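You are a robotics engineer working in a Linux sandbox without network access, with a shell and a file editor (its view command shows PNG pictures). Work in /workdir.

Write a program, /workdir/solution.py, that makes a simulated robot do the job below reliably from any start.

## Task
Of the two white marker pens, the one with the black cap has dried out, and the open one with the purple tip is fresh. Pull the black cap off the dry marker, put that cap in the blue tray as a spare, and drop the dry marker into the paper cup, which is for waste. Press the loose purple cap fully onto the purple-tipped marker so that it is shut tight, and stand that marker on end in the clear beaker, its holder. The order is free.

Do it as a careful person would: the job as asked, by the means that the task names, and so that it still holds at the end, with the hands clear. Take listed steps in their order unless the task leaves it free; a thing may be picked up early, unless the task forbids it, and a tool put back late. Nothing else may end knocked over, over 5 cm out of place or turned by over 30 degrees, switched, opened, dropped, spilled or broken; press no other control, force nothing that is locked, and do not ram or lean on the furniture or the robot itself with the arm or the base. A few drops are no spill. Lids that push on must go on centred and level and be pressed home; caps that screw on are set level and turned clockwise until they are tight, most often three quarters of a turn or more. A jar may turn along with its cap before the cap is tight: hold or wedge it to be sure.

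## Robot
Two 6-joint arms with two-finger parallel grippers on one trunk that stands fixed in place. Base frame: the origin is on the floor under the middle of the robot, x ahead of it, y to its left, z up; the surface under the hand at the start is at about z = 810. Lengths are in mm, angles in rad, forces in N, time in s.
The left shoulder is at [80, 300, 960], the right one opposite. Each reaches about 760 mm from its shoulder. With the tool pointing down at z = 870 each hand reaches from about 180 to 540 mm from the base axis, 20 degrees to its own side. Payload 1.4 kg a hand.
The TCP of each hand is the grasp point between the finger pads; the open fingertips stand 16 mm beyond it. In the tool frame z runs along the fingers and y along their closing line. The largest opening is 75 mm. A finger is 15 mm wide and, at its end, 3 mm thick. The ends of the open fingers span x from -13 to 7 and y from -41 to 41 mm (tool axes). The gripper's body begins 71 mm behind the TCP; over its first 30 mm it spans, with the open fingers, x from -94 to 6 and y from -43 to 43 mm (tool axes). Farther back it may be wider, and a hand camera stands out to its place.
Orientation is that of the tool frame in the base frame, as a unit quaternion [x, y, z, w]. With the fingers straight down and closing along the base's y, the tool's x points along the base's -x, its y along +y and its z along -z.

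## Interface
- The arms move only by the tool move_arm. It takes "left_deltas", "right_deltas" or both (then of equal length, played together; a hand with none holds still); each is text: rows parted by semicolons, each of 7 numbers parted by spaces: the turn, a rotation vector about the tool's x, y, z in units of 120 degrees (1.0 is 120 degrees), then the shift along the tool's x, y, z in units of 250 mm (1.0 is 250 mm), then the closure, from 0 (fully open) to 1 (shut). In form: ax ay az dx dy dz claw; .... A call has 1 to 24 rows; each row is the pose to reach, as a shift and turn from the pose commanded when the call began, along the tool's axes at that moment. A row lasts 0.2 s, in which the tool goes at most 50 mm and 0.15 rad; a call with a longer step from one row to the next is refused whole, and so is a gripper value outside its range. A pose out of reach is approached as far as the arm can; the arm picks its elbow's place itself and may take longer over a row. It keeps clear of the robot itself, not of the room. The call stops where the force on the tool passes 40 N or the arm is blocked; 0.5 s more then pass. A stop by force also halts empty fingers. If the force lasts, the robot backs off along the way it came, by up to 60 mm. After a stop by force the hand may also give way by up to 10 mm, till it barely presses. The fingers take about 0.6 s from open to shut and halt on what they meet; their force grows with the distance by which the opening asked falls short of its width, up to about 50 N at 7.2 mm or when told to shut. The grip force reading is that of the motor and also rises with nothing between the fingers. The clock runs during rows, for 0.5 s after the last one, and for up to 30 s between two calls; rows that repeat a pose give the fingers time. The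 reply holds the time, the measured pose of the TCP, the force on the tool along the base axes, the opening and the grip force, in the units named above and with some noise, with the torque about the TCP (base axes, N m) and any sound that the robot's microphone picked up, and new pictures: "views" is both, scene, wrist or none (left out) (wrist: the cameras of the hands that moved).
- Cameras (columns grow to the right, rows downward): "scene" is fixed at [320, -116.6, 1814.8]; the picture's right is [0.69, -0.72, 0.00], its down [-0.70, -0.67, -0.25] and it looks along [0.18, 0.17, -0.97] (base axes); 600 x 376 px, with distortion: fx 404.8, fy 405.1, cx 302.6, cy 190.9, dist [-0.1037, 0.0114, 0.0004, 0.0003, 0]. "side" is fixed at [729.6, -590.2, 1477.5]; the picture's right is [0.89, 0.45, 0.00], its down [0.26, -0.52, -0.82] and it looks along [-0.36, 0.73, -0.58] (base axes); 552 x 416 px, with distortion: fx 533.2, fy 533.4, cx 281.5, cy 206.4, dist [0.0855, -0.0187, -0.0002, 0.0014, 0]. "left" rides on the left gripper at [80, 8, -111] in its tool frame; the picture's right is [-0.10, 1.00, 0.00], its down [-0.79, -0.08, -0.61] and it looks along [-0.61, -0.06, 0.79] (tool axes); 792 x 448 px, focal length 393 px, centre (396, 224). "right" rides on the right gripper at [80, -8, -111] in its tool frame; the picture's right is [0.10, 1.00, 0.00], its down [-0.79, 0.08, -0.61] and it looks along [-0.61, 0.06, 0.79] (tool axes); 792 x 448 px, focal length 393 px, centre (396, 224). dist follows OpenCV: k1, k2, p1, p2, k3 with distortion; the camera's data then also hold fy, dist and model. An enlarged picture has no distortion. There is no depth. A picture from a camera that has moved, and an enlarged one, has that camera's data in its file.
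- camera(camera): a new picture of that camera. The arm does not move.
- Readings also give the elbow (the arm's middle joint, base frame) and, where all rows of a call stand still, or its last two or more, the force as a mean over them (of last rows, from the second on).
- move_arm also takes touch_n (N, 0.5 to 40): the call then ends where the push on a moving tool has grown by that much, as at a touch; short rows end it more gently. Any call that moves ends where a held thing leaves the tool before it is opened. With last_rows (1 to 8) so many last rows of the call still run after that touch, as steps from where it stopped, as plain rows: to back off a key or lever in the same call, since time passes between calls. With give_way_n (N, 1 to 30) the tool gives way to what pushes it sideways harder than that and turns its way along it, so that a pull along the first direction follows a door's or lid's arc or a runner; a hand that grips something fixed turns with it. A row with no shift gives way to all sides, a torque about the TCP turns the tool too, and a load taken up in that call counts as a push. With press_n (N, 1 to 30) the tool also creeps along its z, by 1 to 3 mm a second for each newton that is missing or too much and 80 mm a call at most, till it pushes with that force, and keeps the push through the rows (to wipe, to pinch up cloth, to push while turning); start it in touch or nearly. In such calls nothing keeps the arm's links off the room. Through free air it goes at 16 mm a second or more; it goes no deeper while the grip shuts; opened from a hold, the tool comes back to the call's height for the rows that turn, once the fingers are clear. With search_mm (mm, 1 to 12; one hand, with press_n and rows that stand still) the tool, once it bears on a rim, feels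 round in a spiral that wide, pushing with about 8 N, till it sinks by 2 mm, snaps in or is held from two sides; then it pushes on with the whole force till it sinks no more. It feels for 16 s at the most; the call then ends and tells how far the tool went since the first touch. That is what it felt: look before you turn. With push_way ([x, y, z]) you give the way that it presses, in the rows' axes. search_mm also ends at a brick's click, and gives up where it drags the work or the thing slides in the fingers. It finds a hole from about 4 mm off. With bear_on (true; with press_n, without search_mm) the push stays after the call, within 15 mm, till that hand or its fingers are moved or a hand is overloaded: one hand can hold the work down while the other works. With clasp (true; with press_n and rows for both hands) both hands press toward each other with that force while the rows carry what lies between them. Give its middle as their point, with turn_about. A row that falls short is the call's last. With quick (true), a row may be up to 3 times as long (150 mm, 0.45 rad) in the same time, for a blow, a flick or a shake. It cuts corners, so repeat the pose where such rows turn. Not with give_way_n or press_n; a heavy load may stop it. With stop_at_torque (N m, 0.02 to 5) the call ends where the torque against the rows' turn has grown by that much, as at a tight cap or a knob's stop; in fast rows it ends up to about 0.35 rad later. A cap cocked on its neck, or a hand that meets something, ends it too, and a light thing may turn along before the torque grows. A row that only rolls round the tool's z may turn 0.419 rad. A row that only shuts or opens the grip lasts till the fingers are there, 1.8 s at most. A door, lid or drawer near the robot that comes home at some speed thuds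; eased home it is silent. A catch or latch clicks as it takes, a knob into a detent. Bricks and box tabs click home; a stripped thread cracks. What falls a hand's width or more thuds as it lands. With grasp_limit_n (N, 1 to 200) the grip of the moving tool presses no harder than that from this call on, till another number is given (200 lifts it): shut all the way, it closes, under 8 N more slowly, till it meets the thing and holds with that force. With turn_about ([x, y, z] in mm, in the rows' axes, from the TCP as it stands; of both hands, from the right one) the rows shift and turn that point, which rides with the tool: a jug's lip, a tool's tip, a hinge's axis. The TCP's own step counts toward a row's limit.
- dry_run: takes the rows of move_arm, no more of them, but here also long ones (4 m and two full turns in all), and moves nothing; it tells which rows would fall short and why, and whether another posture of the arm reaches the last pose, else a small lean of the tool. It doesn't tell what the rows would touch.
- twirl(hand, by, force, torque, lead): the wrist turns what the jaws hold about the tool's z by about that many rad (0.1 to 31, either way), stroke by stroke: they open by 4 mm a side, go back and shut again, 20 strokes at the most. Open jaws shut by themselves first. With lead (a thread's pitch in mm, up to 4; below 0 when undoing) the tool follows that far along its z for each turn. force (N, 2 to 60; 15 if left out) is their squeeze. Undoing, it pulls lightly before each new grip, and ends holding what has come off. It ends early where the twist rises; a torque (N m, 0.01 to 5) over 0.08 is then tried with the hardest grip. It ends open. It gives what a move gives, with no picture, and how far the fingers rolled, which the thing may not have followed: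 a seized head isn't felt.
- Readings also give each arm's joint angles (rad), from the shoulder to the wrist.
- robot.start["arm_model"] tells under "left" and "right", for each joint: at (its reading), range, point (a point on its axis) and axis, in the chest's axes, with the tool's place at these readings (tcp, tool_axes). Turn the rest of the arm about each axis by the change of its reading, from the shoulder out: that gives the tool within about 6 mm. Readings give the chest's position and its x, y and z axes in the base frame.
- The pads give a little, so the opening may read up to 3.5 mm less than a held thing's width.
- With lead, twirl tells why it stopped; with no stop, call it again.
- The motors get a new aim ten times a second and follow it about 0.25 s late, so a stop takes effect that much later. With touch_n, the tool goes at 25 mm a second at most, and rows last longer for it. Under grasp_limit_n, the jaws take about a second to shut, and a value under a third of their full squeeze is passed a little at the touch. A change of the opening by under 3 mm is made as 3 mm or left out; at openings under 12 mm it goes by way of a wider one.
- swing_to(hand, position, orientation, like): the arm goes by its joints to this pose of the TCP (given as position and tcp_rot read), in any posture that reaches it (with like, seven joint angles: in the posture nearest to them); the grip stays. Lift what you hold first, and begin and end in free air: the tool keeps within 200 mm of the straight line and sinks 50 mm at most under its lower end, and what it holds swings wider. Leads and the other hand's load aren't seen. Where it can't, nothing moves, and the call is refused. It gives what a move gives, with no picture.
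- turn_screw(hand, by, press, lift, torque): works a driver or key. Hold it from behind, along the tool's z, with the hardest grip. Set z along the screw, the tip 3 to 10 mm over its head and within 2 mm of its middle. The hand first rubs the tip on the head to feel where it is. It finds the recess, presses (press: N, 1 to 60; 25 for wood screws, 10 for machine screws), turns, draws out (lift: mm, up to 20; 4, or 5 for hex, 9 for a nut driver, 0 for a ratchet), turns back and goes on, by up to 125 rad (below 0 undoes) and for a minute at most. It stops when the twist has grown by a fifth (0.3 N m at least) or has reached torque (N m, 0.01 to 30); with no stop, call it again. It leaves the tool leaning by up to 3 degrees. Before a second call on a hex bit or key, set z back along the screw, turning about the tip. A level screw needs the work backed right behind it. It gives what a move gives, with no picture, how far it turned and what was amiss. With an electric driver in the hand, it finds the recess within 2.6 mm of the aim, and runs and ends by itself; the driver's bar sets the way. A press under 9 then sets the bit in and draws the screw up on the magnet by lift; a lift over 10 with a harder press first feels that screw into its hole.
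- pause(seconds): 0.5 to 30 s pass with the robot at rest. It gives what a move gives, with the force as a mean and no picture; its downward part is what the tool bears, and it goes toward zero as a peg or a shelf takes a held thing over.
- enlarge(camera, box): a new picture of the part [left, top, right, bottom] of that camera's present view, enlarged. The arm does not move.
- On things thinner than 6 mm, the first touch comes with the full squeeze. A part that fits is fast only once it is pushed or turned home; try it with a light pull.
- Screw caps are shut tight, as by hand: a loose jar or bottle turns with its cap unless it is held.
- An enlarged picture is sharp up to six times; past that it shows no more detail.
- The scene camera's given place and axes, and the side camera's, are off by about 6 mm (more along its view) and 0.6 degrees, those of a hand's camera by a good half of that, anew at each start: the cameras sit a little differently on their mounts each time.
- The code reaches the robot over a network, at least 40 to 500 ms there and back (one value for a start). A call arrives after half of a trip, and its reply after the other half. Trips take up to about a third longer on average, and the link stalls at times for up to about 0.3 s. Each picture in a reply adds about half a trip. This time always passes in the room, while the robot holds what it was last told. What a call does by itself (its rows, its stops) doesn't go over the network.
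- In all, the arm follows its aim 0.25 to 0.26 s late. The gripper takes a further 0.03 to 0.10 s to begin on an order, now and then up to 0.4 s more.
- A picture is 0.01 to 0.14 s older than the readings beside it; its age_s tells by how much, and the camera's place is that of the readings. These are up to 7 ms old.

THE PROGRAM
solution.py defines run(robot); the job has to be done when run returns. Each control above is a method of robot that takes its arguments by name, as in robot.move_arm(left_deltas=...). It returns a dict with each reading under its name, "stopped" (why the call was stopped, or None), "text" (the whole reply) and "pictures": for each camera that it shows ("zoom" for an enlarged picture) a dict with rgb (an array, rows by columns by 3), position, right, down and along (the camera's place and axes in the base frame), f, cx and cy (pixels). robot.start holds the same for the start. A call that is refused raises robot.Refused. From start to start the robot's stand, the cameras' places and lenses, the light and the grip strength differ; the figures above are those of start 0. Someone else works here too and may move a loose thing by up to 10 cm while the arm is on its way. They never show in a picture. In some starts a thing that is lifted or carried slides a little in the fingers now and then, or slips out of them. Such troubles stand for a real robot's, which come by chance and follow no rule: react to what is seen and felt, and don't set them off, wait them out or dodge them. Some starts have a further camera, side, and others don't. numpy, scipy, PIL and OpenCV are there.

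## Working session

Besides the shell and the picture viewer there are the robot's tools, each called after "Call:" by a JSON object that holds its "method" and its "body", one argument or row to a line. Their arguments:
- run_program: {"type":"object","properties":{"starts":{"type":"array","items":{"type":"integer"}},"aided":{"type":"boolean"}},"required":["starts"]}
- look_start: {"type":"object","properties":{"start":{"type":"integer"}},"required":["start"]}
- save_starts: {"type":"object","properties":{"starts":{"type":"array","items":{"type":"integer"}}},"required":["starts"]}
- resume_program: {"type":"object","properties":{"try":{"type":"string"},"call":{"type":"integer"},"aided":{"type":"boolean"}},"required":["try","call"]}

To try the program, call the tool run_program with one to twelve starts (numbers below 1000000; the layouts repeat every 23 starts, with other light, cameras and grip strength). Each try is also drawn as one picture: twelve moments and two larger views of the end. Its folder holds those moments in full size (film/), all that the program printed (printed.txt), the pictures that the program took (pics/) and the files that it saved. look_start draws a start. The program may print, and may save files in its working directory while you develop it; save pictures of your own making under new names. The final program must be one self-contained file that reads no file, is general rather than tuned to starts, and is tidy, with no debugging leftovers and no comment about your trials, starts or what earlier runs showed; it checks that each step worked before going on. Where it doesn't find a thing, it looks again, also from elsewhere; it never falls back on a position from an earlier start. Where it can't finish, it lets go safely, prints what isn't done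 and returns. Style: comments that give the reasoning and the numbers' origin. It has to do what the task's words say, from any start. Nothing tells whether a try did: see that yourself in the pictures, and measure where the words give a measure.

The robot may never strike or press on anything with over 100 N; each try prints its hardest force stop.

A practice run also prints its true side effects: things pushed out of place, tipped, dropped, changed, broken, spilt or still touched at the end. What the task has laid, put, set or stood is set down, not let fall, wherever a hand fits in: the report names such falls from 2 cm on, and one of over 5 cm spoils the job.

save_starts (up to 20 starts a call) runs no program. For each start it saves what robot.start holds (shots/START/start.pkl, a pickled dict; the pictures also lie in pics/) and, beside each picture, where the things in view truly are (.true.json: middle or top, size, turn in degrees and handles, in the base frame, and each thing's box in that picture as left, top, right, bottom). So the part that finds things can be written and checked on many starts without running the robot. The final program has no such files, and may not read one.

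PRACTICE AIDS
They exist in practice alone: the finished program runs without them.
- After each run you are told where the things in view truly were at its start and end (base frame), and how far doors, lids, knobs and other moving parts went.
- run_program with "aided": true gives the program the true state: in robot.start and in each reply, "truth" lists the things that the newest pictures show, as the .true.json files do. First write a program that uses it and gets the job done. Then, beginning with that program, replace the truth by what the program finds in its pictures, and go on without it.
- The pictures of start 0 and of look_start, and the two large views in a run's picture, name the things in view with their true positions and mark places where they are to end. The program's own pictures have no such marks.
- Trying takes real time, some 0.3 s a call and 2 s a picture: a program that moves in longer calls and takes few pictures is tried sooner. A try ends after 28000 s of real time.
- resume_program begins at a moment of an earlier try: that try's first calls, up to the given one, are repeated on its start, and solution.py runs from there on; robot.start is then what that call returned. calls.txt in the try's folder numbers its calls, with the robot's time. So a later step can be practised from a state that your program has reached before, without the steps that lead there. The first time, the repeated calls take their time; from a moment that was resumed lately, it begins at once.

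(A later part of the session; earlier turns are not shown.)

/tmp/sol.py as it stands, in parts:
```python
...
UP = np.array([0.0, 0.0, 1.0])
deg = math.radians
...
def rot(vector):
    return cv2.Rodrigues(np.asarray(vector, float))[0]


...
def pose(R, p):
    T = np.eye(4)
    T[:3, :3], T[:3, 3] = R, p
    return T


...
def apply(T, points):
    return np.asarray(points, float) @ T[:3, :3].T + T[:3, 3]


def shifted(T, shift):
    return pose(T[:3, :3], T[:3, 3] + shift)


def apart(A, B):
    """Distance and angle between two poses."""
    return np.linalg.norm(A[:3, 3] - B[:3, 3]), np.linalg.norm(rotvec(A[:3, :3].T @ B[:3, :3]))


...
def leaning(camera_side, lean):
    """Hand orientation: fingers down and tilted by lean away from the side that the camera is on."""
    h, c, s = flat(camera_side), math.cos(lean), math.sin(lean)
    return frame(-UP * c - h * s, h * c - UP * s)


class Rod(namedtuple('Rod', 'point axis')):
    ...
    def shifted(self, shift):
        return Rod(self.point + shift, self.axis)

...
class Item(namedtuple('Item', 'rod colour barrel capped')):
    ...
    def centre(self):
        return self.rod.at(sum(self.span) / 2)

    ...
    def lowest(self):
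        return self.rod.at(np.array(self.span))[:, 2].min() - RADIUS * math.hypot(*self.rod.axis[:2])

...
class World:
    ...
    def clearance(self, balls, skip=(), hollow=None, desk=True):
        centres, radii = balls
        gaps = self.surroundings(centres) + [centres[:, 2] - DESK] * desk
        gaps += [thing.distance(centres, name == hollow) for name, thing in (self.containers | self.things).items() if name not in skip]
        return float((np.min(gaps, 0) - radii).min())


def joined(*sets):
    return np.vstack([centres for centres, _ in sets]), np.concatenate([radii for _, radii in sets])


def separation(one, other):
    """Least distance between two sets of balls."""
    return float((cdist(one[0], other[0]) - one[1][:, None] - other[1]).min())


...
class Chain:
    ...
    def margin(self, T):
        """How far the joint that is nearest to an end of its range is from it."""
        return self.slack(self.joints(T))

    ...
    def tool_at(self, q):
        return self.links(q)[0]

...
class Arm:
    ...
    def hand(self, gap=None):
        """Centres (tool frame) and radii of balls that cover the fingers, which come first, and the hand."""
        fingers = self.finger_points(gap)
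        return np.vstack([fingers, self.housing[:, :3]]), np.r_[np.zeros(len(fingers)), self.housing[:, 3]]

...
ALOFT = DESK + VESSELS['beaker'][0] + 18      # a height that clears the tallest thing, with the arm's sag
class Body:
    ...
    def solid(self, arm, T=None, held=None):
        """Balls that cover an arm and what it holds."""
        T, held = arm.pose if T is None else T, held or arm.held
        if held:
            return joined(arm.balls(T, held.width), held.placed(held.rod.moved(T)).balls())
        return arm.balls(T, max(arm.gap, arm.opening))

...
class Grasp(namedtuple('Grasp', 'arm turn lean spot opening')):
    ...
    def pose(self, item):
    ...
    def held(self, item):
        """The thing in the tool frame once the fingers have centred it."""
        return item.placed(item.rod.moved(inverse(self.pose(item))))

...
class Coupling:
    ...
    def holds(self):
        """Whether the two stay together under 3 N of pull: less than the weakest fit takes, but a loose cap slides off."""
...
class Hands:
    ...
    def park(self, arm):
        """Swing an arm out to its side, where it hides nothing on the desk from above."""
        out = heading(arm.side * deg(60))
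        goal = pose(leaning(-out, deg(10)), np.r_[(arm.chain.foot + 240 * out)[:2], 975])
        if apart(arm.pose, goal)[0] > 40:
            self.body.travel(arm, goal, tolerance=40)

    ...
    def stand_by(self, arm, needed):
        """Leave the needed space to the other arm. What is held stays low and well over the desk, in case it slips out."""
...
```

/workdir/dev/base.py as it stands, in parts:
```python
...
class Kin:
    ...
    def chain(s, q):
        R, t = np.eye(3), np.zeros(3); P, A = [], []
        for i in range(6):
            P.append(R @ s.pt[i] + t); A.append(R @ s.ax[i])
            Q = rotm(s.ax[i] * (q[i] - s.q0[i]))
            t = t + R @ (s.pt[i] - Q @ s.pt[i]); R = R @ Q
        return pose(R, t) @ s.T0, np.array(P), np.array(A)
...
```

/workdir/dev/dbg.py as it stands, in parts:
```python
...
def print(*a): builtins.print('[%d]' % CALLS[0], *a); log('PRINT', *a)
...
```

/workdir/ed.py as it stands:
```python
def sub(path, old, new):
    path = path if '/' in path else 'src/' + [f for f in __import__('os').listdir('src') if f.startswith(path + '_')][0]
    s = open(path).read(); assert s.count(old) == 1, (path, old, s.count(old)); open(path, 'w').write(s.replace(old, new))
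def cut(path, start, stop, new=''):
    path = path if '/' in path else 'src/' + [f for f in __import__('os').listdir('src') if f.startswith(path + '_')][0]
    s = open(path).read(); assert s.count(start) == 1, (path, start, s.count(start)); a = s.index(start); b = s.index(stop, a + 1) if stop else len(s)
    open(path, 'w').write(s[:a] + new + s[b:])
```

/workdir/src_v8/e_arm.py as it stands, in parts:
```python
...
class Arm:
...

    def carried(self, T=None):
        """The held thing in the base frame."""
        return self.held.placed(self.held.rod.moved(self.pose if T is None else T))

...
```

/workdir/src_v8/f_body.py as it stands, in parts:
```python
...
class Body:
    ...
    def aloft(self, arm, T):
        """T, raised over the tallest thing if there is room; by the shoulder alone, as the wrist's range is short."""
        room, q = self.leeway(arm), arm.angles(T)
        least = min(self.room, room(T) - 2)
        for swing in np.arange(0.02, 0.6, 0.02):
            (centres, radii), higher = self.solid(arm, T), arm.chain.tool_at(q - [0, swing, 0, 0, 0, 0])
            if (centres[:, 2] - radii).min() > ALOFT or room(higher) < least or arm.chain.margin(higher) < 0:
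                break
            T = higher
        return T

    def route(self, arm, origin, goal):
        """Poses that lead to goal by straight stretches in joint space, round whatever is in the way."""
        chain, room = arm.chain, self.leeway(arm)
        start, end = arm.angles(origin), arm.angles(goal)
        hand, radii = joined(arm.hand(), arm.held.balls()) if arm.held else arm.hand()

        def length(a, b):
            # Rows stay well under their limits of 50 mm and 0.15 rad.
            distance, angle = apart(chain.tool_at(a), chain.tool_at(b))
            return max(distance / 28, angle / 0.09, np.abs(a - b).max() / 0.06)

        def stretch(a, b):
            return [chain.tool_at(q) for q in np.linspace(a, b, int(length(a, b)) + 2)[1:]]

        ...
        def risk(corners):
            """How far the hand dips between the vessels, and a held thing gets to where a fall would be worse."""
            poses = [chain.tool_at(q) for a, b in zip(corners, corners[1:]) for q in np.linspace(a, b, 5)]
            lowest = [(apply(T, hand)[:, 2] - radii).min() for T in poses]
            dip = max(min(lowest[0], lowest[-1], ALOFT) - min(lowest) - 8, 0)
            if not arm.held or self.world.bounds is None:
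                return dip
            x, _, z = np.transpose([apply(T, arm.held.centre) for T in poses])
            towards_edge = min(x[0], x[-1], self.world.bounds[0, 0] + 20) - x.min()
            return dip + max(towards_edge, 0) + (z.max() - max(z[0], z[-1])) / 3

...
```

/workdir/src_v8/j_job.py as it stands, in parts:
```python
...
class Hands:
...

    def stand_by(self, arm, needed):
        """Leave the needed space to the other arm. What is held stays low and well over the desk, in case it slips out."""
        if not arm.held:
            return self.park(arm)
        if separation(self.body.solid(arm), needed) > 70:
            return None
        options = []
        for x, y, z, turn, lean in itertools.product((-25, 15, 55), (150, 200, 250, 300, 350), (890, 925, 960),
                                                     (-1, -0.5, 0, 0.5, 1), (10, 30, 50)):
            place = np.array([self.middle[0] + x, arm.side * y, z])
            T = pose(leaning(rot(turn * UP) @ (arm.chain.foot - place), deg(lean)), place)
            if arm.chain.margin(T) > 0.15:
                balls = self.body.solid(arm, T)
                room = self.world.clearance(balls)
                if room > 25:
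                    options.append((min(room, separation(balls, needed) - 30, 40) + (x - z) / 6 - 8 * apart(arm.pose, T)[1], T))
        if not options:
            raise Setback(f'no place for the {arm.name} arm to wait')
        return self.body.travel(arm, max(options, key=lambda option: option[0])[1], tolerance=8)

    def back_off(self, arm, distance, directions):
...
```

Call:
{"method": "run_program", "body": {
  "starts": [0,1,2,3,4,5,20,22],
  "aided": true
}}

```text
start 0: the program ran to its end; ended at 474 s after 274 calls; force stops 0; side effects: none; picture: runs/043_start0/film.png
truly, at the start (base frame, mm): marker middle [470.0, 161.0, 819.0], turned 0.0 degrees; paper cup middle [620.0, 110.0, 866.0], turned 0.0 degrees; marker middle [500.0, -89.0, 819.0], turned 0.0 degrees; beaker middle [560.0, -170.0, 875.0], turned 0.0 degrees; parts tray middle [550.0, 430.0, 845.0], turned 90.0 degrees; experiment module middle [590.0, -390.0, 860.0], turned 0.0 degrees; marker cap middle [470.0, 108.0, 819.0], turned 0.0 degrees; marker cap middle [460.0, 70.0, 831.0], turned 0.0 degrees; first desk left drawer middle [542.0, 370.0, 691.0], slid to 0.0 (shut 0.0, open 320.0); first desk right drawer middle [542.0, -230.0, 691.0], slid to 0.0 (shut 0.0, open 320.0); first power console voltage knob middle [751.0, 330.0, 925.0], turned to -0.0 degrees (shut 0.0, open 228.0); first power console direct voltage knob middle [751.0, -280.0, 930.0], turned to 0.0 degrees (shut 0.0, open 240.0); first power console direct current switch middle [755.0, -180.0, 910.0], turned to -7.0 degrees (shut -7.0, open 7.0); first power console start button middle [755.0, 522.0, 890.0], slid to -0.0 (shut 0.0, open 3.0)
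truly, at the end (base frame, mm): marker middle [619.0, 110.0, 867.0], turned -39.0 degrees; paper cup middle [621.0, 112.0, 866.0], turned 0.0 degrees; marker middle [638.0, -111.0, 873.0], turned -41.0 degrees; beaker middle [628.0, -111.0, 875.0], turned 1.0 degrees; parts tray middle [550.0, 430.0, 845.0], turned 90.0 degrees; marker cap middle [551.0, 434.0, 823.0], turned 89.0 degrees; fuse holder middle [459.0, -347.0, 680.0], turned -90.0 degrees; experiment module middle [590.0, -390.0, 860.0], turned 0.0 degrees
truly, parts that move: first desk left drawer slides from 0 (shut) to 320 (open) mm: 0 at the start, 0 to 0 on the way, 0 at the end; first desk right drawer slides from 0 (shut) to 320 (open) mm: 0 at the start, 0 to 0 on the way, 0 at the end; first power console voltage knob turns from 0 (shut) to 228 (open) degrees: -0 at the start, -0 to -0 on the way, -0 at the end; first power console direct voltage knob turns from 0 (shut) to 240 (open) degrees: 0 at the start, 0 to 0 on the way, 0 at the end; first power console direct current switch turns from -7 (shut) to 7 (open) degrees: -7 at the start, -7 to -7 on the way, -7 at the end; first power console start button slides from 0 (shut) to 3 (open) mm: -0 at the start, -0 to -0 on the way, -0 at the end; first power console stop button slides from 0 (shut) to 3 (open) mm: -0 at the start, -0 to -0 on the way, -0 at the end; first resistance box tens knob turns from 0 (shut) to 270 (open) degrees: 0 at the start, 0 to 0 on the way, 0 at the end
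[81] STALE tray [552. 434. 880.] believed at [622. 463. 880.]
[156] STALE cup [620. 109. 922.] believed at [560.  78. 922.]
[183] STALE beaker [ 630. -113.  940.] believed at [544. -96. 940.]
[208] STALE beaker [ 630. -113.  940.] believed at [577. -74. 940.]
[274] The purple marker is in the beaker.
[274] The black cap is in the tray.
[274] The black marker is in the cup.

start 1: the program ran to its end; ended at 651 s after 303 calls; force stops 0; side effects: none; picture: runs/043_start1/film.png
truly, at the start (base frame, mm): marker middle [420.0, 111.0, 819.0], turned 0.0 degrees; paper cup middle [570.0, 60.0, 866.0], turned 0.0 degrees; marker middle [450.0, -139.0, 819.0], turned 0.0 degrees; beaker middle [510.0, -220.0, 875.0], turned 0.0 degrees; parts tray middle [500.0, 380.0, 845.0], turned 90.0 degrees; terminal strip middle [411.0, -280.0, 671.0], turned -86.0 degrees; first desk right drawer middle [492.0, -280.0, 691.0], slid to 0.0 (shut 0.0, open 320.0); first desk left drawer middle [492.0, 320.0, 691.0], slid to 0.0 (shut 0.0, open 320.0); experiment module middle [540.0, -440.0, 860.0], turned 0.0 degrees; marker cap middle [420.0, 58.0, 819.0], turned 0.0 degrees; marker cap middle [410.0, 20.0, 831.0], turned 0.0 degrees; first power console direct voltage knob middle [701.0, -330.0, 930.0], turned to 0.0 degrees (shut 0.0, open 240.0); first power console direct current switch middle [705.0, -230.0, 910.0], turned to -7.0 degrees (shut -7.0, open 7.0)
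truly, at the end (base frame, mm): marker middle [580.0, 74.0, 872.0], turned -33.0 degrees; paper cup middle [570.0, 60.0, 866.0], turned 0.0 degrees; marker middle [513.0, -223.0, 873.0], turned -18.0 degrees; beaker middle [517.0, -219.0, 875.0], turned 3.0 degrees; marker cap middle [483.0, 376.0, 823.0], turned 90.0 degrees; parts tray middle [500.0, 380.0, 845.0], turned 90.0 degrees; fuse holder middle [409.0, -397.0, 680.0], turned -90.0 degrees; experiment module middle [540.0, -440.0, 860.0], turned 0.0 degrees
truly, parts that move: first desk right drawer slides from 0 (shut) to 320 (open) mm: 0 at the start, 0 to 0 on the way, 0 at the end; first desk left drawer slides from 0 (shut) to 320 (open) mm: 0 at the start, 0 to 0 on the way, 0 at the end; first power console direct voltage knob turns from 0 (shut) to 240 (open) degrees: 0 at the start, 0 to 0 on the way, 0 at the end; first power console direct current switch turns from -7 (shut) to 7 (open) degrees: -7 at the start, -7 to -7 on the way, -7 at the end; first reverse contactor plunger slides from 0 (shut) to 5 (open) mm: -0 at the start, -0 to -0 on the way, -0 at the end; first contactor module reverse button slides from 0 (shut) to 3 (open) mm: -0 at the start, -0 to -0 on the way, -0 at the end; first forward contactor plunger slides from 0 (shut) to 5 (open) mm: -0 at the start, -0 to -0 on the way, -0 at the end; first resistance box tens knob turns from 0 (shut) to 270 (open) degrees: 0 at the start, 0 to 0 on the way, 0 at the end
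[63] STALE black marker [417. 105. 819.] believed at [381.  64. 819.]
[83] STALE black marker [381.  64. 819.] believed at [382. 132. 819.]
[120] STALE cup [567.  61. 922.] believed at [523.  27. 922.]
[164] STALE beaker [ 508. -218.  940.] believed at [ 507. -131.  940.]
[170] Setback: the beaker is no longer where it was
[303] The purple marker is in the beaker.
[303] The black cap is in the tray.
[303] The black marker is in the cup.

start 2: the program ran to its end; ended at 494 s after 297 calls; force stops 0; side effects: none; picture: runs/043_start2/film.png
truly, at the start (base frame, mm): marker middle [420.0, 161.0, 819.0], turned 0.0 degrees; paper cup middle [570.0, 110.0, 866.0], turned 0.0 degrees; marker middle [450.0, -89.0, 819.0], turned 0.0 degrees; beaker middle [510.0, -170.0, 875.0], turned 0.0 degrees; experiment module middle [540.0, -390.0, 860.0], turned 0.0 degrees; first desk right drawer middle [492.0, -230.0, 691.0], slid to 0.0 (shut 0.0, open 320.0); marker cap middle [420.0, 108.0, 819.0], turned 0.0 degrees; parts tray middle [500.0, 430.0, 845.0], turned 90.0 degrees; marker cap middle [410.0, 70.0, 831.0], turned 0.0 degrees; first desk left drawer middle [492.0, 370.0, 691.0], slid to 0.0 (shut 0.0, open 320.0); first power console direct voltage knob middle [701.0, -280.0, 930.0], turned to 0.0 degrees (shut 0.0, open 240.0); first power console direct current switch middle [705.0, -180.0, 910.0], turned to -7.0 degrees (shut -7.0, open 7.0); first power console voltage knob middle [701.0, 330.0, 925.0], turned to -0.0 degrees (shut 0.0, open 228.0)
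truly, at the end (base frame, mm): marker middle [575.0, 122.0, 871.0], turned -20.0 degrees; paper cup middle [569.0, 109.0, 866.0], turned 0.0 degrees; marker middle [512.0, -171.0, 873.0], turned -53.0 degrees; beaker middle [510.0, -170.0, 875.0], turned 0.0 degrees; marker cap middle [492.0, 429.0, 823.0], turned 1.0 degrees; parts tray middle [500.0, 430.0, 845.0], turned 90.0 degrees; experiment module middle [540.0, -390.0, 860.0], turned 0.0 degrees; fuse holder middle [409.0, -347.0, 680.0], turned -90.0 degrees; first desk left drawer middle [492.0, 370.0, 691.0], slid to 0.0 (shut 0.0, open 320.0)
truly, parts that move: first desk right drawer slides from 0 (shut) to 320 (open) mm: 0 at the start, 0 to 0 on the way, 0 at the end; first desk left drawer slides from 0 (shut) to 320 (open) mm: 0 at the start, 0 to 0 on the way, 0 at the end; first power console direct voltage knob turns from 0 (shut) to 240 (open) degrees: 0 at the start, 0 to 0 on the way, 0 at the end; first power console direct current switch turns from -7 (shut) to 7 (open) degrees: -7 at the start, -7 to -7 on the way, -7 at the end; first power console voltage knob turns from 0 (shut) to 228 (open) degrees: -0 at the start, -0 to -0 on the way, -0 at the end; first voltmeter input switch turns from -7 (shut) to 7 (open) degrees: -7 at the start, -7 to -7 on the way, -7 at the end; first reverse contactor plunger slides from 0 (shut) to 5 (open) mm: -0 at the start, -0 to -0 on the way, -0 at the end; first power console start button slides from 0 (shut) to 3 (open) mm: -0 at the start, -0 to -0 on the way, -0 at the end
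[56] STALE black marker [418. 154. 819.] believed at [384.  71. 819.]
[297] The purple marker is in the beaker.
[297] The black cap is in the tray.
[297] The black marker is in the cup.

start 3: the program ran to its end; ended at 556 s after 284 calls; force stops 1, the hardest at 40 N; side effects: none; picture: runs/043_start3/film.png
truly, at the start (base frame, mm): marker middle [470.0, 161.0, 819.0], turned 0.0 degrees; paper cup middle [620.0, 110.0, 866.0], turned 0.0 degrees; marker middle [500.0, -89.0, 819.0], turned 0.0 degrees; beaker middle [560.0, -170.0, 875.0], turned 0.0 degrees; parts tray middle [550.0, 430.0, 845.0], turned 90.0 degrees; experiment module middle [590.0, -390.0, 860.0], turned 0.0 degrees; marker cap middle [470.0, 108.0, 819.0], turned 0.0 degrees; marker cap middle [460.0, 70.0, 831.0], turned 0.0 degrees; first desk right drawer middle [542.0, -230.0, 691.0], slid to 0.0 (shut 0.0, open 320.0); first desk left drawer middle [542.0, 370.0, 691.0], slid to 0.0 (shut 0.0, open 320.0); first power console direct voltage knob middle [751.0, -280.0, 930.0], turned to 0.0 degrees (shut 0.0, open 240.0); first power console voltage knob middle [751.0, 330.0, 925.0], turned to -0.0 degrees (shut 0.0, open 228.0); first power console direct current switch middle [755.0, -180.0, 910.0], turned to -7.0 degrees (shut -7.0, open 7.0); first power console start button middle [755.0, 522.0, 890.0], slid to -0.0 (shut 0.0, open 3.0)
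truly, at the end (base frame, mm): marker middle [630.0, 121.0, 871.0], turned -36.0 degrees; paper cup middle [620.0, 109.0, 866.0], turned 0.0 degrees; marker middle [553.0, -164.0, 873.0], turned -53.0 degrees; beaker middle [560.0, -170.0, 875.0], turned 0.0 degrees; parts tray middle [550.0, 430.0, 845.0], turned 90.0 degrees; marker cap middle [549.0, 433.0, 823.0], turned 89.0 degrees; fuse holder middle [459.0, -347.0, 680.0], turned -90.0 degrees; experiment module middle [590.0, -390.0, 860.0], turned 0.0 degrees
truly, parts that move: first desk right drawer slides from 0 (shut) to 320 (open) mm: 0 at the start, 0 to 0 on the way, 0 at the end; first desk left drawer slides from 0 (shut) to 320 (open) mm: 0 at the start, 0 to 0 on the way, 0 at the end; first power console direct voltage knob turns from 0 (shut) to 240 (open) degrees: 0 at the start, 0 to 0 on the way, 0 at the end; first power console voltage knob turns from 0 (shut) to 228 (open) degrees: -0 at the start, -0 to -0 on the way, -0 at the end; first power console direct current switch turns from -7 (shut) to 7 (open) degrees: -7 at the start, -7 to -7 on the way, -7 at the end; first power console start button slides from 0 (shut) to 3 (open) mm: -0 at the start, -0 to -0 on the way, -0 at the end; first contactor module stop button slides from 0 (shut) to 3 (open) mm: -0 at the start, -0 to -0 on the way, -0 at the end; first reverse contactor plunger slides from 0 (shut) to 5 (open) mm: -0 at the start, -0 to -0 on the way, -0 at the end
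[54] STALE cup [621. 111. 922.] believed at [667.  40. 922.]
[77] STALE beaker [ 561. -170.  940.] believed at [ 615. -141.  940.]
[79] Setback: a move ended early: stopped in row 24 (right hand): the force on the tool passed its limit at 40 N (the readings are from after the stop); the commanded pose is now the measured one
[162] STALE beaker [ 561. -167.  940.] believed at [ 480. -110.  940.]
[169] Setback: the beaker is no longer where it was
[199] STALE cup [621. 111. 922.] believed at [631.  21. 922.]
[284] The purple marker is in the beaker.
[284] The black cap is in the tray.
[284] The black marker is in the cup.

start 4: the program ran to its end; ended at 492 s after 283 calls; force stops 0; side effects: none; picture: runs/043_start4/film.png
truly, at the start (base frame, mm): marker middle [420.0, 111.0, 819.0], turned 0.0 degrees; paper cup middle [570.0, 60.0, 866.0], turned 0.0 degrees; marker middle [450.0, -139.0, 819.0], turned 0.0 degrees; beaker middle [510.0, -220.0, 875.0], turned 0.0 degrees; parts tray middle [500.0, 380.0, 845.0], turned 90.0 degrees; first desk left drawer middle [492.0, 320.0, 691.0], slid to 0.0 (shut 0.0, open 320.0); first desk right drawer middle [492.0, -280.0, 691.0], slid to 0.0 (shut 0.0, open 320.0); experiment module middle [540.0, -440.0, 860.0], turned 0.0 degrees; marker cap middle [420.0, 58.0, 819.0], turned 0.0 degrees; marker cap middle [410.0, 20.0, 831.0], turned 0.0 degrees; first power console voltage knob middle [701.0, 280.0, 925.0], turned to -0.0 degrees (shut 0.0, open 228.0); first power console direct voltage knob middle [701.0, -330.0, 930.0], turned to 0.0 degrees (shut 0.0, open 240.0); first power console direct current switch middle [705.0, -230.0, 910.0], turned to -7.0 degrees (shut -7.0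, open 7.0); first power console start button middle [705.0, 472.0, 890.0], slid to -0.0 (shut 0.0, open 3.0)
truly, at the end (base frame, mm): marker middle [583.0, 70.0, 872.0], turned -20.0 degrees; paper cup middle [570.0, 59.0, 866.0], turned 0.0 degrees; marker middle [515.0, -221.0, 873.0], turned -27.0 degrees; beaker middle [510.0, -220.0, 875.0], turned 0.0 degrees; parts tray middle [499.0, 380.0, 845.0], turned 90.0 degrees; marker cap middle [508.0, 387.0, 823.0], turned 0.0 degrees; experiment module middle [540.0, -440.0, 860.0], turned 0.0 degrees; fuse holder middle [409.0, -397.0, 680.0], turned -90.0 degrees; marker cap middle [515.0, -221.0, 926.0], turned -19.0 degrees
truly, parts that move: first desk left drawer slides from 0 (shut) to 320 (open) mm: 0 at the start, 0 to 0 on the way, 0 at the end; first desk right drawer slides from 0 (shut) to 320 (open) mm: 0 at the start, 0 to 0 on the way, 0 at the end; first power console voltage knob turns from 0 (shut) to 228 (open) degrees: -0 at the start, -0 to -0 on the way, -0 at the end; first power console direct voltage knob turns from 0 (shut) to 240 (open) degrees: 0 at the start, 0 to 0 on the way, 0 at the end; first power console direct current switch turns from -7 (shut) to 7 (open) degrees: -7 at the start, -7 to -7 on the way, -7 at the end; first power console start button slides from 0 (shut) to 3 (open) mm: -0 at the start, -0 to -0 on the way, -0 at the end; first reverse contactor plunger slides from 0 (shut) to 5 (open) mm: -0 at the start, -0 to -0 on the way, -0 at the end; first contactor module stop button slides from 0 (shut) to 3 (open) mm: -0 at the start, -0 to -0 on the way, -0 at the end
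[156] STALE cup [570.  59. 922.] believed at [579. -34. 922.]
[181] STALE tray [509. 380. 880.] believed at [494. 476. 880.]
[221] STALE beaker [ 509. -220.  940.] believed at [ 437. -219.  940.]
[227] Setback: the tray is no longer where it was
[256] STALE tray [509. 380. 880.] believed at [500. 475. 880.]
[283] The purple marker is in the beaker.
[283] The black cap is in the tray.
[283] The black marker is in the cup.

start 5: the program ran to its end; ended at 503 s after 279 calls; force stops 0; side effects: none; picture: runs/043_start5/film.png
truly, at the start (base frame, mm): marker middle [420.0, 161.0, 819.0], turned 0.0 degrees; paper cup middle [570.0, 110.0, 866.0], turned 0.0 degrees; marker middle [450.0, -89.0, 819.0], turned 0.0 degrees; beaker middle [510.0, -170.0, 875.0], turned 0.0 degrees; experiment module middle [540.0, -390.0, 860.0], turned 0.0 degrees; first desk right drawer middle [492.0, -230.0, 691.0], slid to 0.0 (shut 0.0, open 320.0); marker cap middle [420.0, 108.0, 819.0], turned 0.0 degrees; parts tray middle [500.0, 430.0, 845.0], turned 90.0 degrees; marker cap middle [410.0, 70.0, 831.0], turned 0.0 degrees; first desk left drawer middle [492.0, 370.0, 691.0], slid to 0.0 (shut 0.0, open 320.0); first power console direct voltage knob middle [701.0, -280.0, 930.0], turned to 0.0 degrees (shut 0.0, open 240.0); first power console direct current switch middle [705.0, -180.0, 910.0], turned to -7.0 degrees (shut -7.0, open 7.0); first power console voltage knob middle [701.0, 330.0, 925.0], turned to -0.0 degrees (shut 0.0, open 228.0)
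truly, at the end (base frame, mm): marker middle [558.0, 105.0, 871.0], turned 1.0 degrees; paper cup middle [571.0, 111.0, 866.0], turned 0.0 degrees; marker middle [512.0, -171.0, 873.0], turned -21.0 degrees; beaker middle [510.0, -170.0, 875.0], turned 0.0 degrees; parts tray middle [500.0, 430.0, 845.0], turned 90.0 degrees; marker cap middle [496.0, 436.0, 823.0], turned 91.0 degrees; experiment module middle [540.0, -390.0, 860.0], turned 0.0 degrees; first desk left drawer middle [492.0, 370.0, 691.0], slid to 0.0 (shut 0.0, open 320.0)
truly, parts that move: first desk right drawer slides from 0 (shut) to 320 (open) mm: 0 at the start, 0 to 0 on the way, 0 at the end; first desk left drawer slides from 0 (shut) to 320 (open) mm: 0 at the start, 0 to 0 on the way, 0 at the end; first power console direct voltage knob turns from 0 (shut) to 240 (open) degrees: 0 at the start, 0 to 0 on the way, 0 at the end; first power console direct current switch turns from -7 (shut) to 7 (open) degrees: -7 at the start, -7 to -7 on the way, -7 at the end; first power console voltage knob turns from 0 (shut) to 228 (open) degrees: -0 at the start, -0 to -0 on the way, -0 at the end; first voltmeter input switch turns from -7 (shut) to 7 (open) degrees: -7 at the start, -7 to -7 on the way, -7 at the end; first reverse contactor plunger slides from 0 (shut) to 5 (open) mm: -0 at the start, -0 to -0 on the way, -0 at the end; first contactor module stop button slides from 0 (shut) to 3 (open) mm: -0 at the start, -0 to -0 on the way, -0 at the end
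[80] STALE black marker [419. 154. 819.] believed at [487. 194. 819.]
[117] STALE black marker [419. 154. 819.] believed at [409.  94. 819.]
[164] STALE cup [570. 111. 922.] believed at [478.  85. 922.]
[218] STALE cup [570. 110. 922.] believed at [474. 105. 922.]
[279] The purple marker is in the beaker.
[279] The black cap is in the tray.
[279] The black marker is in the cup.

start 20: the program ran to its end; ended at 570 s after 302 calls; force stops 0; side effects: none; picture: runs/043_start20/film.png
truly, at the start (base frame, mm): marker middle [420.0, 161.0, 819.0], turned 0.0 degrees; paper cup middle [570.0, 110.0, 866.0], turned 0.0 degrees; marker middle [450.0, -89.0, 819.0], turned 0.0 degrees; beaker middle [510.0, -170.0, 875.0], turned 0.0 degrees; experiment module middle [540.0, -390.0, 860.0], turned 0.0 degrees; first desk right drawer middle [492.0, -230.0, 691.0], slid to 0.0 (shut 0.0, open 320.0); marker cap middle [420.0, 108.0, 819.0], turned 0.0 degrees; parts tray middle [500.0, 430.0, 845.0], turned 90.0 degrees; marker cap middle [410.0, 70.0, 831.0], turned 0.0 degrees; first desk left drawer middle [492.0, 370.0, 691.0], slid to 0.0 (shut 0.0, open 320.0); first power console direct voltage knob middle [701.0, -280.0, 930.0], turned to 0.0 degrees (shut 0.0, open 240.0); first power console direct current switch middle [705.0, -180.0, 910.0], turned to -7.0 degrees (shut -7.0, open 7.0); first power console voltage knob middle [701.0, 330.0, 925.0], turned to -0.0 degrees (shut 0.0, open 228.0)
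truly, at the end (base frame, mm): marker middle [567.0, 112.0, 874.0], turned -75.0 degrees; paper cup middle [570.0, 110.0, 866.0], turned 0.0 degrees; marker middle [517.0, -168.0, 873.0], turned 1.0 degrees; beaker middle [510.0, -170.0, 875.0], turned 0.0 degrees; marker cap middle [494.0, 426.0, 823.0], turned -1.0 degrees; parts tray middle [500.0, 430.0, 845.0], turned 90.0 degrees; experiment module middle [540.0, -390.0, 860.0], turned 0.0 degrees; fuse holder middle [409.0, -347.0, 680.0], turned -90.0 degrees; first desk left drawer middle [492.0, 370.0, 691.0], slid to 0.0 (shut 0.0, open 320.0)
truly, parts that move: first desk right drawer slides from 0 (shut) to 320 (open) mm: 0 at the start, 0 to 0 on the way, 0 at the end; first desk left drawer slides from 0 (shut) to 320 (open) mm: 0 at the start, 0 to 0 on the way, 0 at the end; first power console direct voltage knob turns from 0 (shut) to 240 (open) degrees: 0 at the start, 0 to 0 on the way, 0 at the end; first power console direct current switch turns from -7 (shut) to 7 (open) degrees: -7 at the start, -7 to -7 on the way, -7 at the end; first power console voltage knob turns from 0 (shut) to 228 (open) degrees: -0 at the start, -0 to -0 on the way, -0 at the end; first voltmeter input switch turns from -7 (shut) to 7 (open) degrees: -7 at the start, -7 to -7 on the way, -7 at the end; first reverse contactor plunger slides from 0 (shut) to 5 (open) mm: -0 at the start, -0 to -0 on the way, -0 at the end; first contactor module reverse button slides from 0 (shut) to 3 (open) mm: -0 at the start, -0 to -0 on the way, -0 at the end
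[84] STALE cup [570. 111. 922.] believed at [618. 150. 922.]
[109] STALE cup [570. 110. 922.] believed at [508. 108. 922.]
[157] STALE cup [570. 111. 922.] believed at [530.  35. 922.]
[184] STALE black marker [420. 153. 819.] believed at [403. 205. 819.]
[195] Setback: the black marker is no longer where it was
[302] The purple marker is in the beaker.
[302] The black cap is in the tray.
[302] The black marker is in the cup.

start 22: the program ran to its end; ended at 577 s after 297 calls; force stops 0; side effects: none; picture: runs/043_start22/film.png
truly, at the start (base frame, mm): marker middle [370.0, 161.0, 819.0], turned 0.0 degrees; paper cup middle [520.0, 110.0, 866.0], turned 0.0 degrees; marker middle [400.0, -89.0, 819.0], turned 0.0 degrees; beaker middle [460.0, -170.0, 875.0], turned 0.0 degrees; parts tray middle [450.0, 430.0, 845.0], turned 90.0 degrees; marker cap middle [370.0, 108.0, 819.0], turned 0.0 degrees; experiment module middle [490.0, -390.0, 860.0], turned 0.0 degrees; first desk left drawer middle [442.0, 370.0, 691.0], slid to 0.0 (shut 0.0, open 320.0); marker cap middle [360.0, 70.0, 831.0], turned 0.0 degrees; first desk right drawer middle [442.0, -230.0, 691.0], slid to 0.0 (shut 0.0, open 320.0); first power console voltage knob middle [651.0, 330.0, 925.0], turned to -0.0 degrees (shut 0.0, open 228.0); first power console start button middle [655.0, 522.0, 890.0], slid to -0.0 (shut 0.0, open 3.0); first power console direct voltage knob middle [651.0, -280.0, 930.0], turned to 0.0 degrees (shut 0.0, open 240.0); first power console direct current switch middle [655.0, -180.0, 910.0], turned to -7.0 degrees (shut -7.0, open 7.0); first power console stop button middle [655.0, 580.0, 890.0], slid to -0.0 (shut 0.0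, open 3.0); first power console emergency stop button middle [630.0, 645.0, 890.0], slid to 0.0 (shut 0.0, open 8.0)
truly, at the end (base frame, mm): marker middle [533.0, 119.0, 872.0], turned -71.0 degrees; paper cup middle [520.0, 110.0, 866.0], turned 0.0 degrees; marker middle [459.0, -172.0, 873.0], turned -17.0 degrees; beaker middle [460.0, -170.0, 875.0], turned 0.0 degrees; parts tray middle [450.0, 430.0, 845.0], turned 90.0 degrees; marker cap middle [453.0, 423.0, 823.0], turned -180.0 degrees; experiment module middle [490.0, -390.0, 860.0], turned 0.0 degrees; first desk left drawer middle [442.0, 370.0, 691.0], slid to 0.0 (shut 0.0, open 320.0); marker cap middle [459.0, -172.0, 926.0], turned -96.0 degrees
truly, parts that move: first desk left drawer slides from 0 (shut) to 320 (open) mm: 0 at the start, 0 to 0 on the way, 0 at the end; first desk right drawer slides from 0 (shut) to 320 (open) mm: 0 at the start, 0 to 0 on the way, 0 at the end; first power console voltage knob turns from 0 (shut) to 228 (open) degrees: -0 at the start, -0 to -0 on the way, -0 at the end; first power console start button slides from 0 (shut) to 3 (open) mm: -0 at the start, -0 to -0 on the way, -0 at the end; first power console direct voltage knob turns from 0 (shut) to 240 (open) degrees: 0 at the start, 0 to 0 on the way, 0 at the end; first power console direct current switch turns from -7 (shut) to 7 (open) degrees: -7 at the start, -7 to -7 on the way, -7 at the end; first power console stop button slides from 0 (shut) to 3 (open) mm: -0 at the start, -0 to -0 on the way, -0 at the end; first power console emergency stop button slides from 0 (shut) to 8 (open) mm: 0 at the start, 0 to 0 on the way, 0 at the end
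[56] STALE cup [520. 109. 922.] believed at [464. 110. 922.]
[91] STALE purple marker [397. -89. 819.] believed at [ 349. -154.  819.]
[102] Setback: the purple marker is no longer where it was
[236] STALE beaker [ 457. -171.  940.] believed at [ 504. -120.  940.]
[253] STALE beaker [ 457. -171.  940.] believed at [ 551. -183.  940.]
[297] The purple marker is in the beaker.
[297] The black cap is in the tray.
[297] The black marker is in the cup.
```

```bash
cd /workdir && grep -E "^\[(7[7-9]|8[0-2]) " runs/043_start3/trace.txt | sed 's/  */ /g' | cut -c1-200; echo; grep -E "^\[(16[4-9]|1[78][0-9]|19[0-5]) " runs/043_start1/trace.txt | sed 's/  */ /g' | cut -c1-200; grep rim runs/043_start0/trace.txt | tail -22 | head -12| sed 's/  */ /g'
```

```text
[77 288s] rim 50.0 [ 561. -170. 940.] clarity 0.61 warmth -0.01
[77 288s] find_tray -> [556. 436. 880.] [ 88. 126.] 
[77 288s] /look -> None black marker:black marker+ [470.5 130.6 819. ] [ 0. -1. 0.] purple marker:purple marker [ 499.8 -119.5 819. ] [-0. -1. -0.] cup:[621. 111. 922.] beaker:[ 561. -170. 940.] tray:
[77 288s] PRINT STALE beaker [ 561. -170. 940.] believed at [ 615. -141. 940.]
[77 288s] plan_grasps purple marker [ 499.8 -119.5 819. ] [-0. -1. -0.] [1: left .. left] [3: -68 .. -42] -> [14: grasp(left turn 180 lean 38 s -68 o 42) .. grasp(left turn 180 lean 45 s -55 o 32)] 
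[77 288s] pick purple marker [ 499.8 -119.5 819. ] [-0. -1. -0.] grasp(left turn 180 lean 38 s -68 o 42)
[77 288s] stand_by right
[77 288s] route n 5 from [463. 78. 892.] to [465. 81. 987.] xmin 463 zmax 987 low 894
[77 288s] route n 16 from [465. 81. 987.] to [ 524. -193. 982.] xmin 465 zmax 987 low 960
[77 288s] route n 3 from [ 524. -193. 982.] to [ 524. -192. 946.] xmin 524 zmax 982 low 925
[78 301s] TEXT stopped in row 24 (right hand): the force on the tool passed its limit at 40 N (the readings are from after the stop); the commanded pose is now the measured one ['stopped in row 24 (ri
[79 302s] travel right T[ 521.8 -200. 960. ] z[ 0.17 0.47 -0.87] x[-0.3 -0.81 -0.5 ] !! a move ended early: stopped in row 24 (right hand): the force on the tool passed its limit at 40 N (the readings
[79 302s] /stand_by !! a move ended early: stopped in row 24 (right hand): the force on the tool passed its limit at 40 N (the readings are from after the stop); the commanded pose is now the measured
[79 302s] /pick !! a move ended early: stopped in row 24 (right hand): the force on the tool passed its limit at 40 N (the readings are from after the stop); the commanded pose is now the measured one
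[79 302s] PRINT Setback: a move ended early: stopped in row 24 (right hand): the force on the tool passed its limit at 40 N (the readings are from after the stop); the commanded pose is now the measur
[79 302s] recover 
[79 302s] look 
[81 305s] rim 44.0 [621. 111. 922.] clarity 0.76 warmth 0.15
[82 307s] rim 50.0 [ 561. -167. 940.] clarity 0.45 warmth 0.00
[82 307s] find_tray -> [554. 434. 880.] [127. 90.] 

[164 661s] /look -> None tray:[504. 382. 880.] [132. 88.] beaker:[ 508. -218. 940.] cup:[523.5 27.4 922. ] black marker:black marker+ [417. 80.5 819. ] [ 0.01 -1. -0. ] fit#49
[164 661s] PRINT STALE beaker [ 508. -218. 940.] believed at [ 507. -131. 940.]
[164 662s] plan_insertion right purple marker+ [10.2 0.9 31.1] [-0.47 -0. -0.88] beaker -> [12: T[ 472.2 -142.2 1082.2] z[ 0.67 0. -0.75] x[-0.73 0.19 -0.65] .. T[ 501.6 -130.8 944.7] z[ 0.47 -0.07 -0
[164 662s] deliver right [12: T[ 472.2 -142.2 1082.2] z[ 0.67 0. -0.75] x[-0.73 0.19 -0.65] .. T[ 501.6 -130.8 944.7] z[ 0.47 -0.07 -0.88] x[-0.87 0.14 -0.47]]
[164 663s] plan_vantage left .. [2: [0.14 0.98 0.13] .. [-0.14 -0.98 -0.13]] 330 -> T[ 410.2 123.5 1138.7] z[ 0.31 -0.78 -0.54] x[ 0.09 0.59 -0.8 ] 
[164 663s] route n 6 from [ 436. 172. 1027.] to [ 410. 124. 1139.] xmin 410 zmax 1139 low 1031
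[165 671s] travel left T[ 410.2 123.5 1138.7] z[ 0.31 -0.78 -0.54] x[ 0.09 0.59 -0.8 ] -> None off 3.2
[165 671s] route n 27 from [466. 88. 994.] to [ 491. -137. 1029.] xmin 466 zmax 1029 low 962
[167 686s] travel right T[ 472.2 -142.2 1082.2] z[ 0.67 0. -0.75] x[-0.73 0.19 -0.65] -> None off 1.7
[167 686s] locate_held right
[168 688s] /locate_held -> None purple marker+ [10.2 0.9 31.1] [-0.47 -0. -0.88] fit#49
[168 688s] confirm right beaker
[170 693s] rim 50.0 [ 512.35 -143.88 940. ] clarity 0.12 warmth -0.00
[170 693s] /confirm !! the beaker is no longer where it was
[170 693s] /deliver !! the beaker is no longer where it was
[170 693s] PRINT Setback: the beaker is no longer where it was
[170 693s] recover 
[170 693s] look 
[170 693s] stand_by left
[170 693s] route n 32 from [ 410. 124. 1139.] to [169. 507. 975.] xmin 169 zmax 1139 low 958
[172 711s] travel left T[168.9 506.6 975. ] z[ 0.09 0.15 -0.98] x[-0.49 -0.85 -0.17] -> None off 2.0
[174 715s] rim 44.0 [567. 61. 922.] clarity 0.73 warmth 0.16
[175 716s] rim 50.0 [ 514.35 -142.88 940. ] clarity 0.12 warmth -0.00
[176 718s] stand_by right
[176 719s] route n 7 from [ 491. -137. 1029.] to [ 458. -245. 1025.] xmin 458 zmax 1029 low 958
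[176 719s] route n 7 from [ 458. -245. 1025.] to [ 458. -245. 905.] xmin 458 zmax 1025 low 841
[177 729s] travel right T[ 468.9 -250. 960. ] z[ 0.16 -0.06 -0.98] x[-0.92 0.35 -0.17] -> None off 2.7
[179 732s] rim 44.0 [567. 62. 922.] clarity 0.73 warmth 0.16
[180 734s] rim 50.0 [ 516. -215. 940.] clarity 0.57 warmth 0.01
[181 736s] /look -> None tray:[504. 382. 880.] [132. 88.] cup:[567. 62. 922.] beaker:[ 516. -215. 940.] black marker:black marker+ [416.9 80.5 818.9] [ 0.01 -1. -0. ] fit#52
[181 736s] plan_insertion right purple marker+ [10.2 0.9 31.1] [-0.47 -0. -0.88] beaker -> [12: T[ 490.6 -242.2 1082.1] z[ 0.48 0.49 -0.73] x[-0.51 -0.52 -0.68] .. T[ 512.6 -219.6 944.7] z[ 0.33 0.34 
[181 736s] deliver right [12: T[ 490.6 -242.2 1082.1] z[ 0.48 0.49 -0.73] x[-0.51 -0.52 -0.68] .. T[ 512.6 -219.6 944.7] z[ 0.33 0.34 -0.88] x[-0.62 -0.63 -0.47]]
[181 738s] plan_vantage left .. [2: [-0.72 0.7 -0. ] .. [ 0.72 -0.7 0. ]] 330 -> T[ 336.9 -15.5 1125.3] z[ 0.52 -0.68 -0.51] x[-0.4 0.34 -0.85] 
[181 738s] route n 32 from [169. 507. 975.] to [ 337. -15. 1125.] xmin 169 zmax 1125 low 960
[183 763s] travel left T[ 336.9 -15.5 1125.3] z[ 0.52 -0.68 -0.51] x[-0.4 0.34 -0.85] -> None off 3.8
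[183 763s] route n 24 from [ 458. -245. 905.] to [ 504. -227. 1029.] xmin 436 zmax 1029 low 856
[184 777s] travel right T[ 490.6 -242.2 1082.1] z[ 0.48 0.49 -0.73] x[-0.51 -0.52 -0.68] -> None off 2.0
[184 777s] locate_held right
[185 779s] /locate_held -> None purple marker+ [10.2 0.9 31.1] [-0.47 -0. -0.88] fit#52
[185 779s] confirm right beaker
[187 784s] rim 50.0 [ 515. -217. 940.] clarity 0.49 warmth 0.01
[187 784s] plan_insertion right purple marker+ [10.2 0.9 31.1] [-0.47 -0. -0.88] beaker T[ 490.6 -242.2 1082.1] z[ 0.48 0.49 -0.73] x[-0.51 -0.52 -0.68] -> [12: T[ 480.2 -227.4 1082.4] z[ 0.57 0.35 -0
[187 784s] route n 5 from [ 504. -227. 1029.] to [ 498. -220. 1029.] xmin 498 zmax 1029 low 964
[188 789s] travel right T[ 480.2 -227.4 1082.4] z[ 0.57 0.35 -0.75] x[-0.52 -0.55 -0.65] -> None off 0.8
[92 313s] rim 50.0 [ 630. -113. 940.] clarity 0.65 warmth -0.00
[107 344s] rim 44.0 [620. 108. 922.] clarity 0.72 warmth 0.17
[108 345s] rim 50.0 [ 630. -113. 940.] clarity 0.64 warmth -0.00
[155 501s] rim 44.0 [620. 109. 922.] clarity 0.73 warmth 0.17
[156 503s] rim 50.0 [ 631. -113. 940.] clarity 0.58 warmth -0.01
[163 534s] rim 50.0 [ 630. -112. 940.] clarity 0.58 warmth -0.00
[180 593s] rim 44.0 [620. 109. 922.] clarity 0.74 warmth 0.17
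[181 594s] rim 50.0 [ 630. -113. 940.] clarity 0.62 warmth -0.01
[187 605s] rim 44.0 [621. 108. 922.] clarity 0.50 warmth 0.14
[188 606s] rim 50.0 [ 630. -113. 940.] clarity 0.62 warmth -0.01
[192 610s] rim 44.0 [621. 109. 922.] clarity 0.49 warmth 0.07
[193 611s] rim 50.0 [ 630. -113. 940.] clarity 0.62 warmth -0.01
```

```bash
cd /workdir && python - <<'E'
from ed import *
sub('e', '''    def carried(self, T=None):''', '''    def lowest(self, T):
        """Height of the lowest point of the hand and of what it holds."""
        centres, radii = joined(self.hand(), self.held.balls()) if self.held else self.hand()
        return (apply(T, centres)[:, 2] - radii).min()

    def carried(self, T=None):''')
sub('f', '''        hand, radii = joined(arm.hand(), arm.held.balls()) if arm.held else arm.hand()
''', '')
sub('f', "lowest = [(apply(T, hand)[:, 2] - radii).min() for T in poses]", "lowest = [arm.lowest(T) for T in poses]")
sub('f', '''            (centres, radii), higher = self.solid(arm, T), arm.chain.tool_at(q - [0, swing, 0, 0, 0, 0])
            if (centres[:, 2] - radii).min() > ALOFT or room''', '''            higher = arm.chain.tool_at(q - [0, swing, 0, 0, 0, 0])
            if arm.lowest(T) > ALOFT - 4 or room''')
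cut('j', '    def stand_by(self, arm, needed):', '        if not options:', '''    def stand_by(self, arm, needed):
        """Leave the needed space to the other arm.

        What is held waits well within the desk and only just over the vessels' height, in case it slips out.
        """
        if not arm.held:
            return self.park(arm)
        if separation(self.body.solid(arm), needed) > 70:
            return None
        options = []
        for x, y, turn, lean in itertools.product((-25, 15, 55), (150, 200, 250, 300, 350), (-1, -0.5, 0, 0.5, 1), (10, 30, 50, 70)):
            place = np.array([self.middle[0] + x, arm.side * y, ALOFT])
            T = pose(leaning(rot(turn * UP) @ (arm.chain.foot - place), deg(lean)), place)
            T = shifted(T, (ALOFT - arm.lowest(T)) * UP)
            if arm.chain.margin(T) > 0.15:
                balls = self.body.solid(arm, T)
                room, merit = self.world.clearance(balls), (x - arm.carried(T).centre[2]) / 6 - 8 * apart(arm.pose, T)[1]
                if room > 25:
                    options.append((min(room, separation(balls, needed) - 30, 40) + merit, T))
''')
E
cat > dev/checks.py <<'E'
import re,glob,collections
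C=collections.Counter();N=collections.Counter()
for f in sorted(glob.glob('runs/04[12]*/trace.txt')):
    what=None
    for l in open(f):
        m=re.search(r'\] pick (\w+ \w+)',l)
        if m: what=m.group(1);stage=0;N[what]+=1; arm=re.search(r'grasp\((\w+)',l).group(1)
        elif what and 'travel '+arm in l: stage+=1
        elif what and ' rim ' in l: C[what,stage,'cup' if 'rim 44' in l else 'beaker']+=1
        elif 'sight' in l: what=None
print(N)
for k in sorted(C): print(k,C[k])
E
python dev/checks.py; grep -E "^\[(5[0-9]|6[0-9]|8[0-9]|9[0-2]) " runs/043_start0/trace.txt | grep -E "rim|travel|pick" | sed 's/  */ /g' | cut -c1-120
```

```text
Counter({'purple cap': 18, 'purple marker': 18, 'black marker': 18})
('black marker', 1, 'beaker') 18
('black marker', 1, 'cup') 12
('black marker', 2, 'beaker') 18
('black marker', 2, 'cup') 14
('purple cap', 1, 'beaker') 18
('purple cap', 1, 'cup') 18
('purple cap', 2, 'beaker') 18
('purple cap', 2, 'cup') 18
('purple marker', 1, 'beaker') 13
('purple marker', 1, 'cup') 11
('purple marker', 2, 'beaker') 18
('purple marker', 2, 'cup') 16
[51 222s] rim 50.0 [ 561. -172. 940.] clarity 0.63 warmth -0.01
[55 237s] pick purple cap [460.6 70. 810. ] [ 0. -0. 1.] grasp(right turn 240 lean 30 s 22 o 42)
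[57 246s] travel right T[459.4 65.5 978.3] z[ 0.35 0.52 -0.78] x[-0.37 -0.69 -0.62] 20 -> None off 4.0
[59 248s] rim 44.0 [620. 109. 922.] clarity 0.74 warmth 0.17
[60 249s] rim 50.0 [ 630. -113. 940.] clarity 0.64 warmth -0.00
[62 251s] travel right T[456.6 63.1 895.3] z[ 0.25 0.43 -0.87] x[-0.43 -0.75 -0.5 ] 3 -> None off 1.5
[64 253s] rim 44.0 [620. 109. 922.] clarity 0.75 warmth 0.17
[65 254s] rim 50.0 [ 630. -113. 940.] clarity 0.64 warmth -0.01
[80 272s] rim 50.0 [ 630. -113. 940.] clarity 0.63 warmth -0.01
[81 274s] pick purple marker [ 501.1 -120.9 819. ] [ 0. -1. 0.] grasp(left turn 180 lean 38 s -68 o 42)
[82 285s] travel right T[ 522.4 -200. 960. ] z[ 0.17 0.47 -0.87] x[-0.3 -0.81 -0.5 ] -> None off 2.2
[84 301s] travel left T[506. -46. 985.2] z[ 0.13 -0.69 -0.71] x[ 0.11 0.72 -0.69] 20 -> None off 3.1
[86 303s] rim 44.0 [622. 112. 922.] clarity 0.39 warmth 0.06
[87 304s] rim 50.0 [ 630. -113. 940.] clarity 0.65 warmth -0.00
[89 310s] travel left T[501.1 -43. 877.9] z[ 0. -0.62 -0.79] x[-0. 0.79 -0.62] 3 -> None off 1.3
[91 311s] rim 44.0 [620. 109. 922.] clarity 0.72 warmth 0.17
[92 313s] rim 50.0 [ 630. -113. 940.] clarity 0.65 warmth -0.00
```

```bash
cd /workdir && cat > dev/checks.py <<'E'
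import re,glob,collections
C=collections.defaultdict(list)
for f in sorted(glob.glob('runs/04[12]*/trace.txt')):
    what=None
    for l in open(f):
        m=re.search(r'\] pick (\w+ \w+)',l)
        if m: what=m.group(1);stage=0; arm=re.search(r'grasp\((\w+)',l).group(1)
        elif what and 'travel '+arm in l: stage+=1
        elif what and ' rim ' in l: C[what,stage,'cup' if 'rim 44' in l else 'beaker'].append(float(re.search(r'clarity (\S+)',l).group(1)))
        elif 'sight' in l: what=None
for k in sorted(C): print(k,sorted(C[k])[:6])
E
python dev/checks.py
```

```text
('black marker', 1, 'beaker') [0.57, 0.57, 0.57, 0.59, 0.6, 0.61]
('black marker', 1, 'cup') [0.31, 0.35, 0.36, 0.53, 0.56, 0.65]
('black marker', 2, 'beaker') [0.57, 0.57, 0.57, 0.59, 0.6, 0.61]
('black marker', 2, 'cup') [0.42, 0.48, 0.57, 0.6, 0.62, 0.64]
('purple cap', 1, 'beaker') [0.53, 0.57, 0.58, 0.58, 0.59, 0.6]
('purple cap', 1, 'cup') [0.47, 0.52, 0.55, 0.65, 0.7, 0.7]
('purple cap', 2, 'beaker') [0.57, 0.58, 0.58, 0.59, 0.6, 0.62]
('purple cap', 2, 'cup') [0.57, 0.61, 0.65, 0.7, 0.7, 0.7]
('purple marker', 1, 'beaker') [0.41, 0.43, 0.53, 0.56, 0.58, 0.58]
('purple marker', 1, 'cup') [0.32, 0.67, 0.68, 0.7, 0.7, 0.7]
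('purple marker', 2, 'beaker') [0.42, 0.44, 0.53, 0.57, 0.57, 0.58]
('purple marker', 2, 'cup') [0.51, 0.67, 0.68, 0.68, 0.7, 0.7]
```

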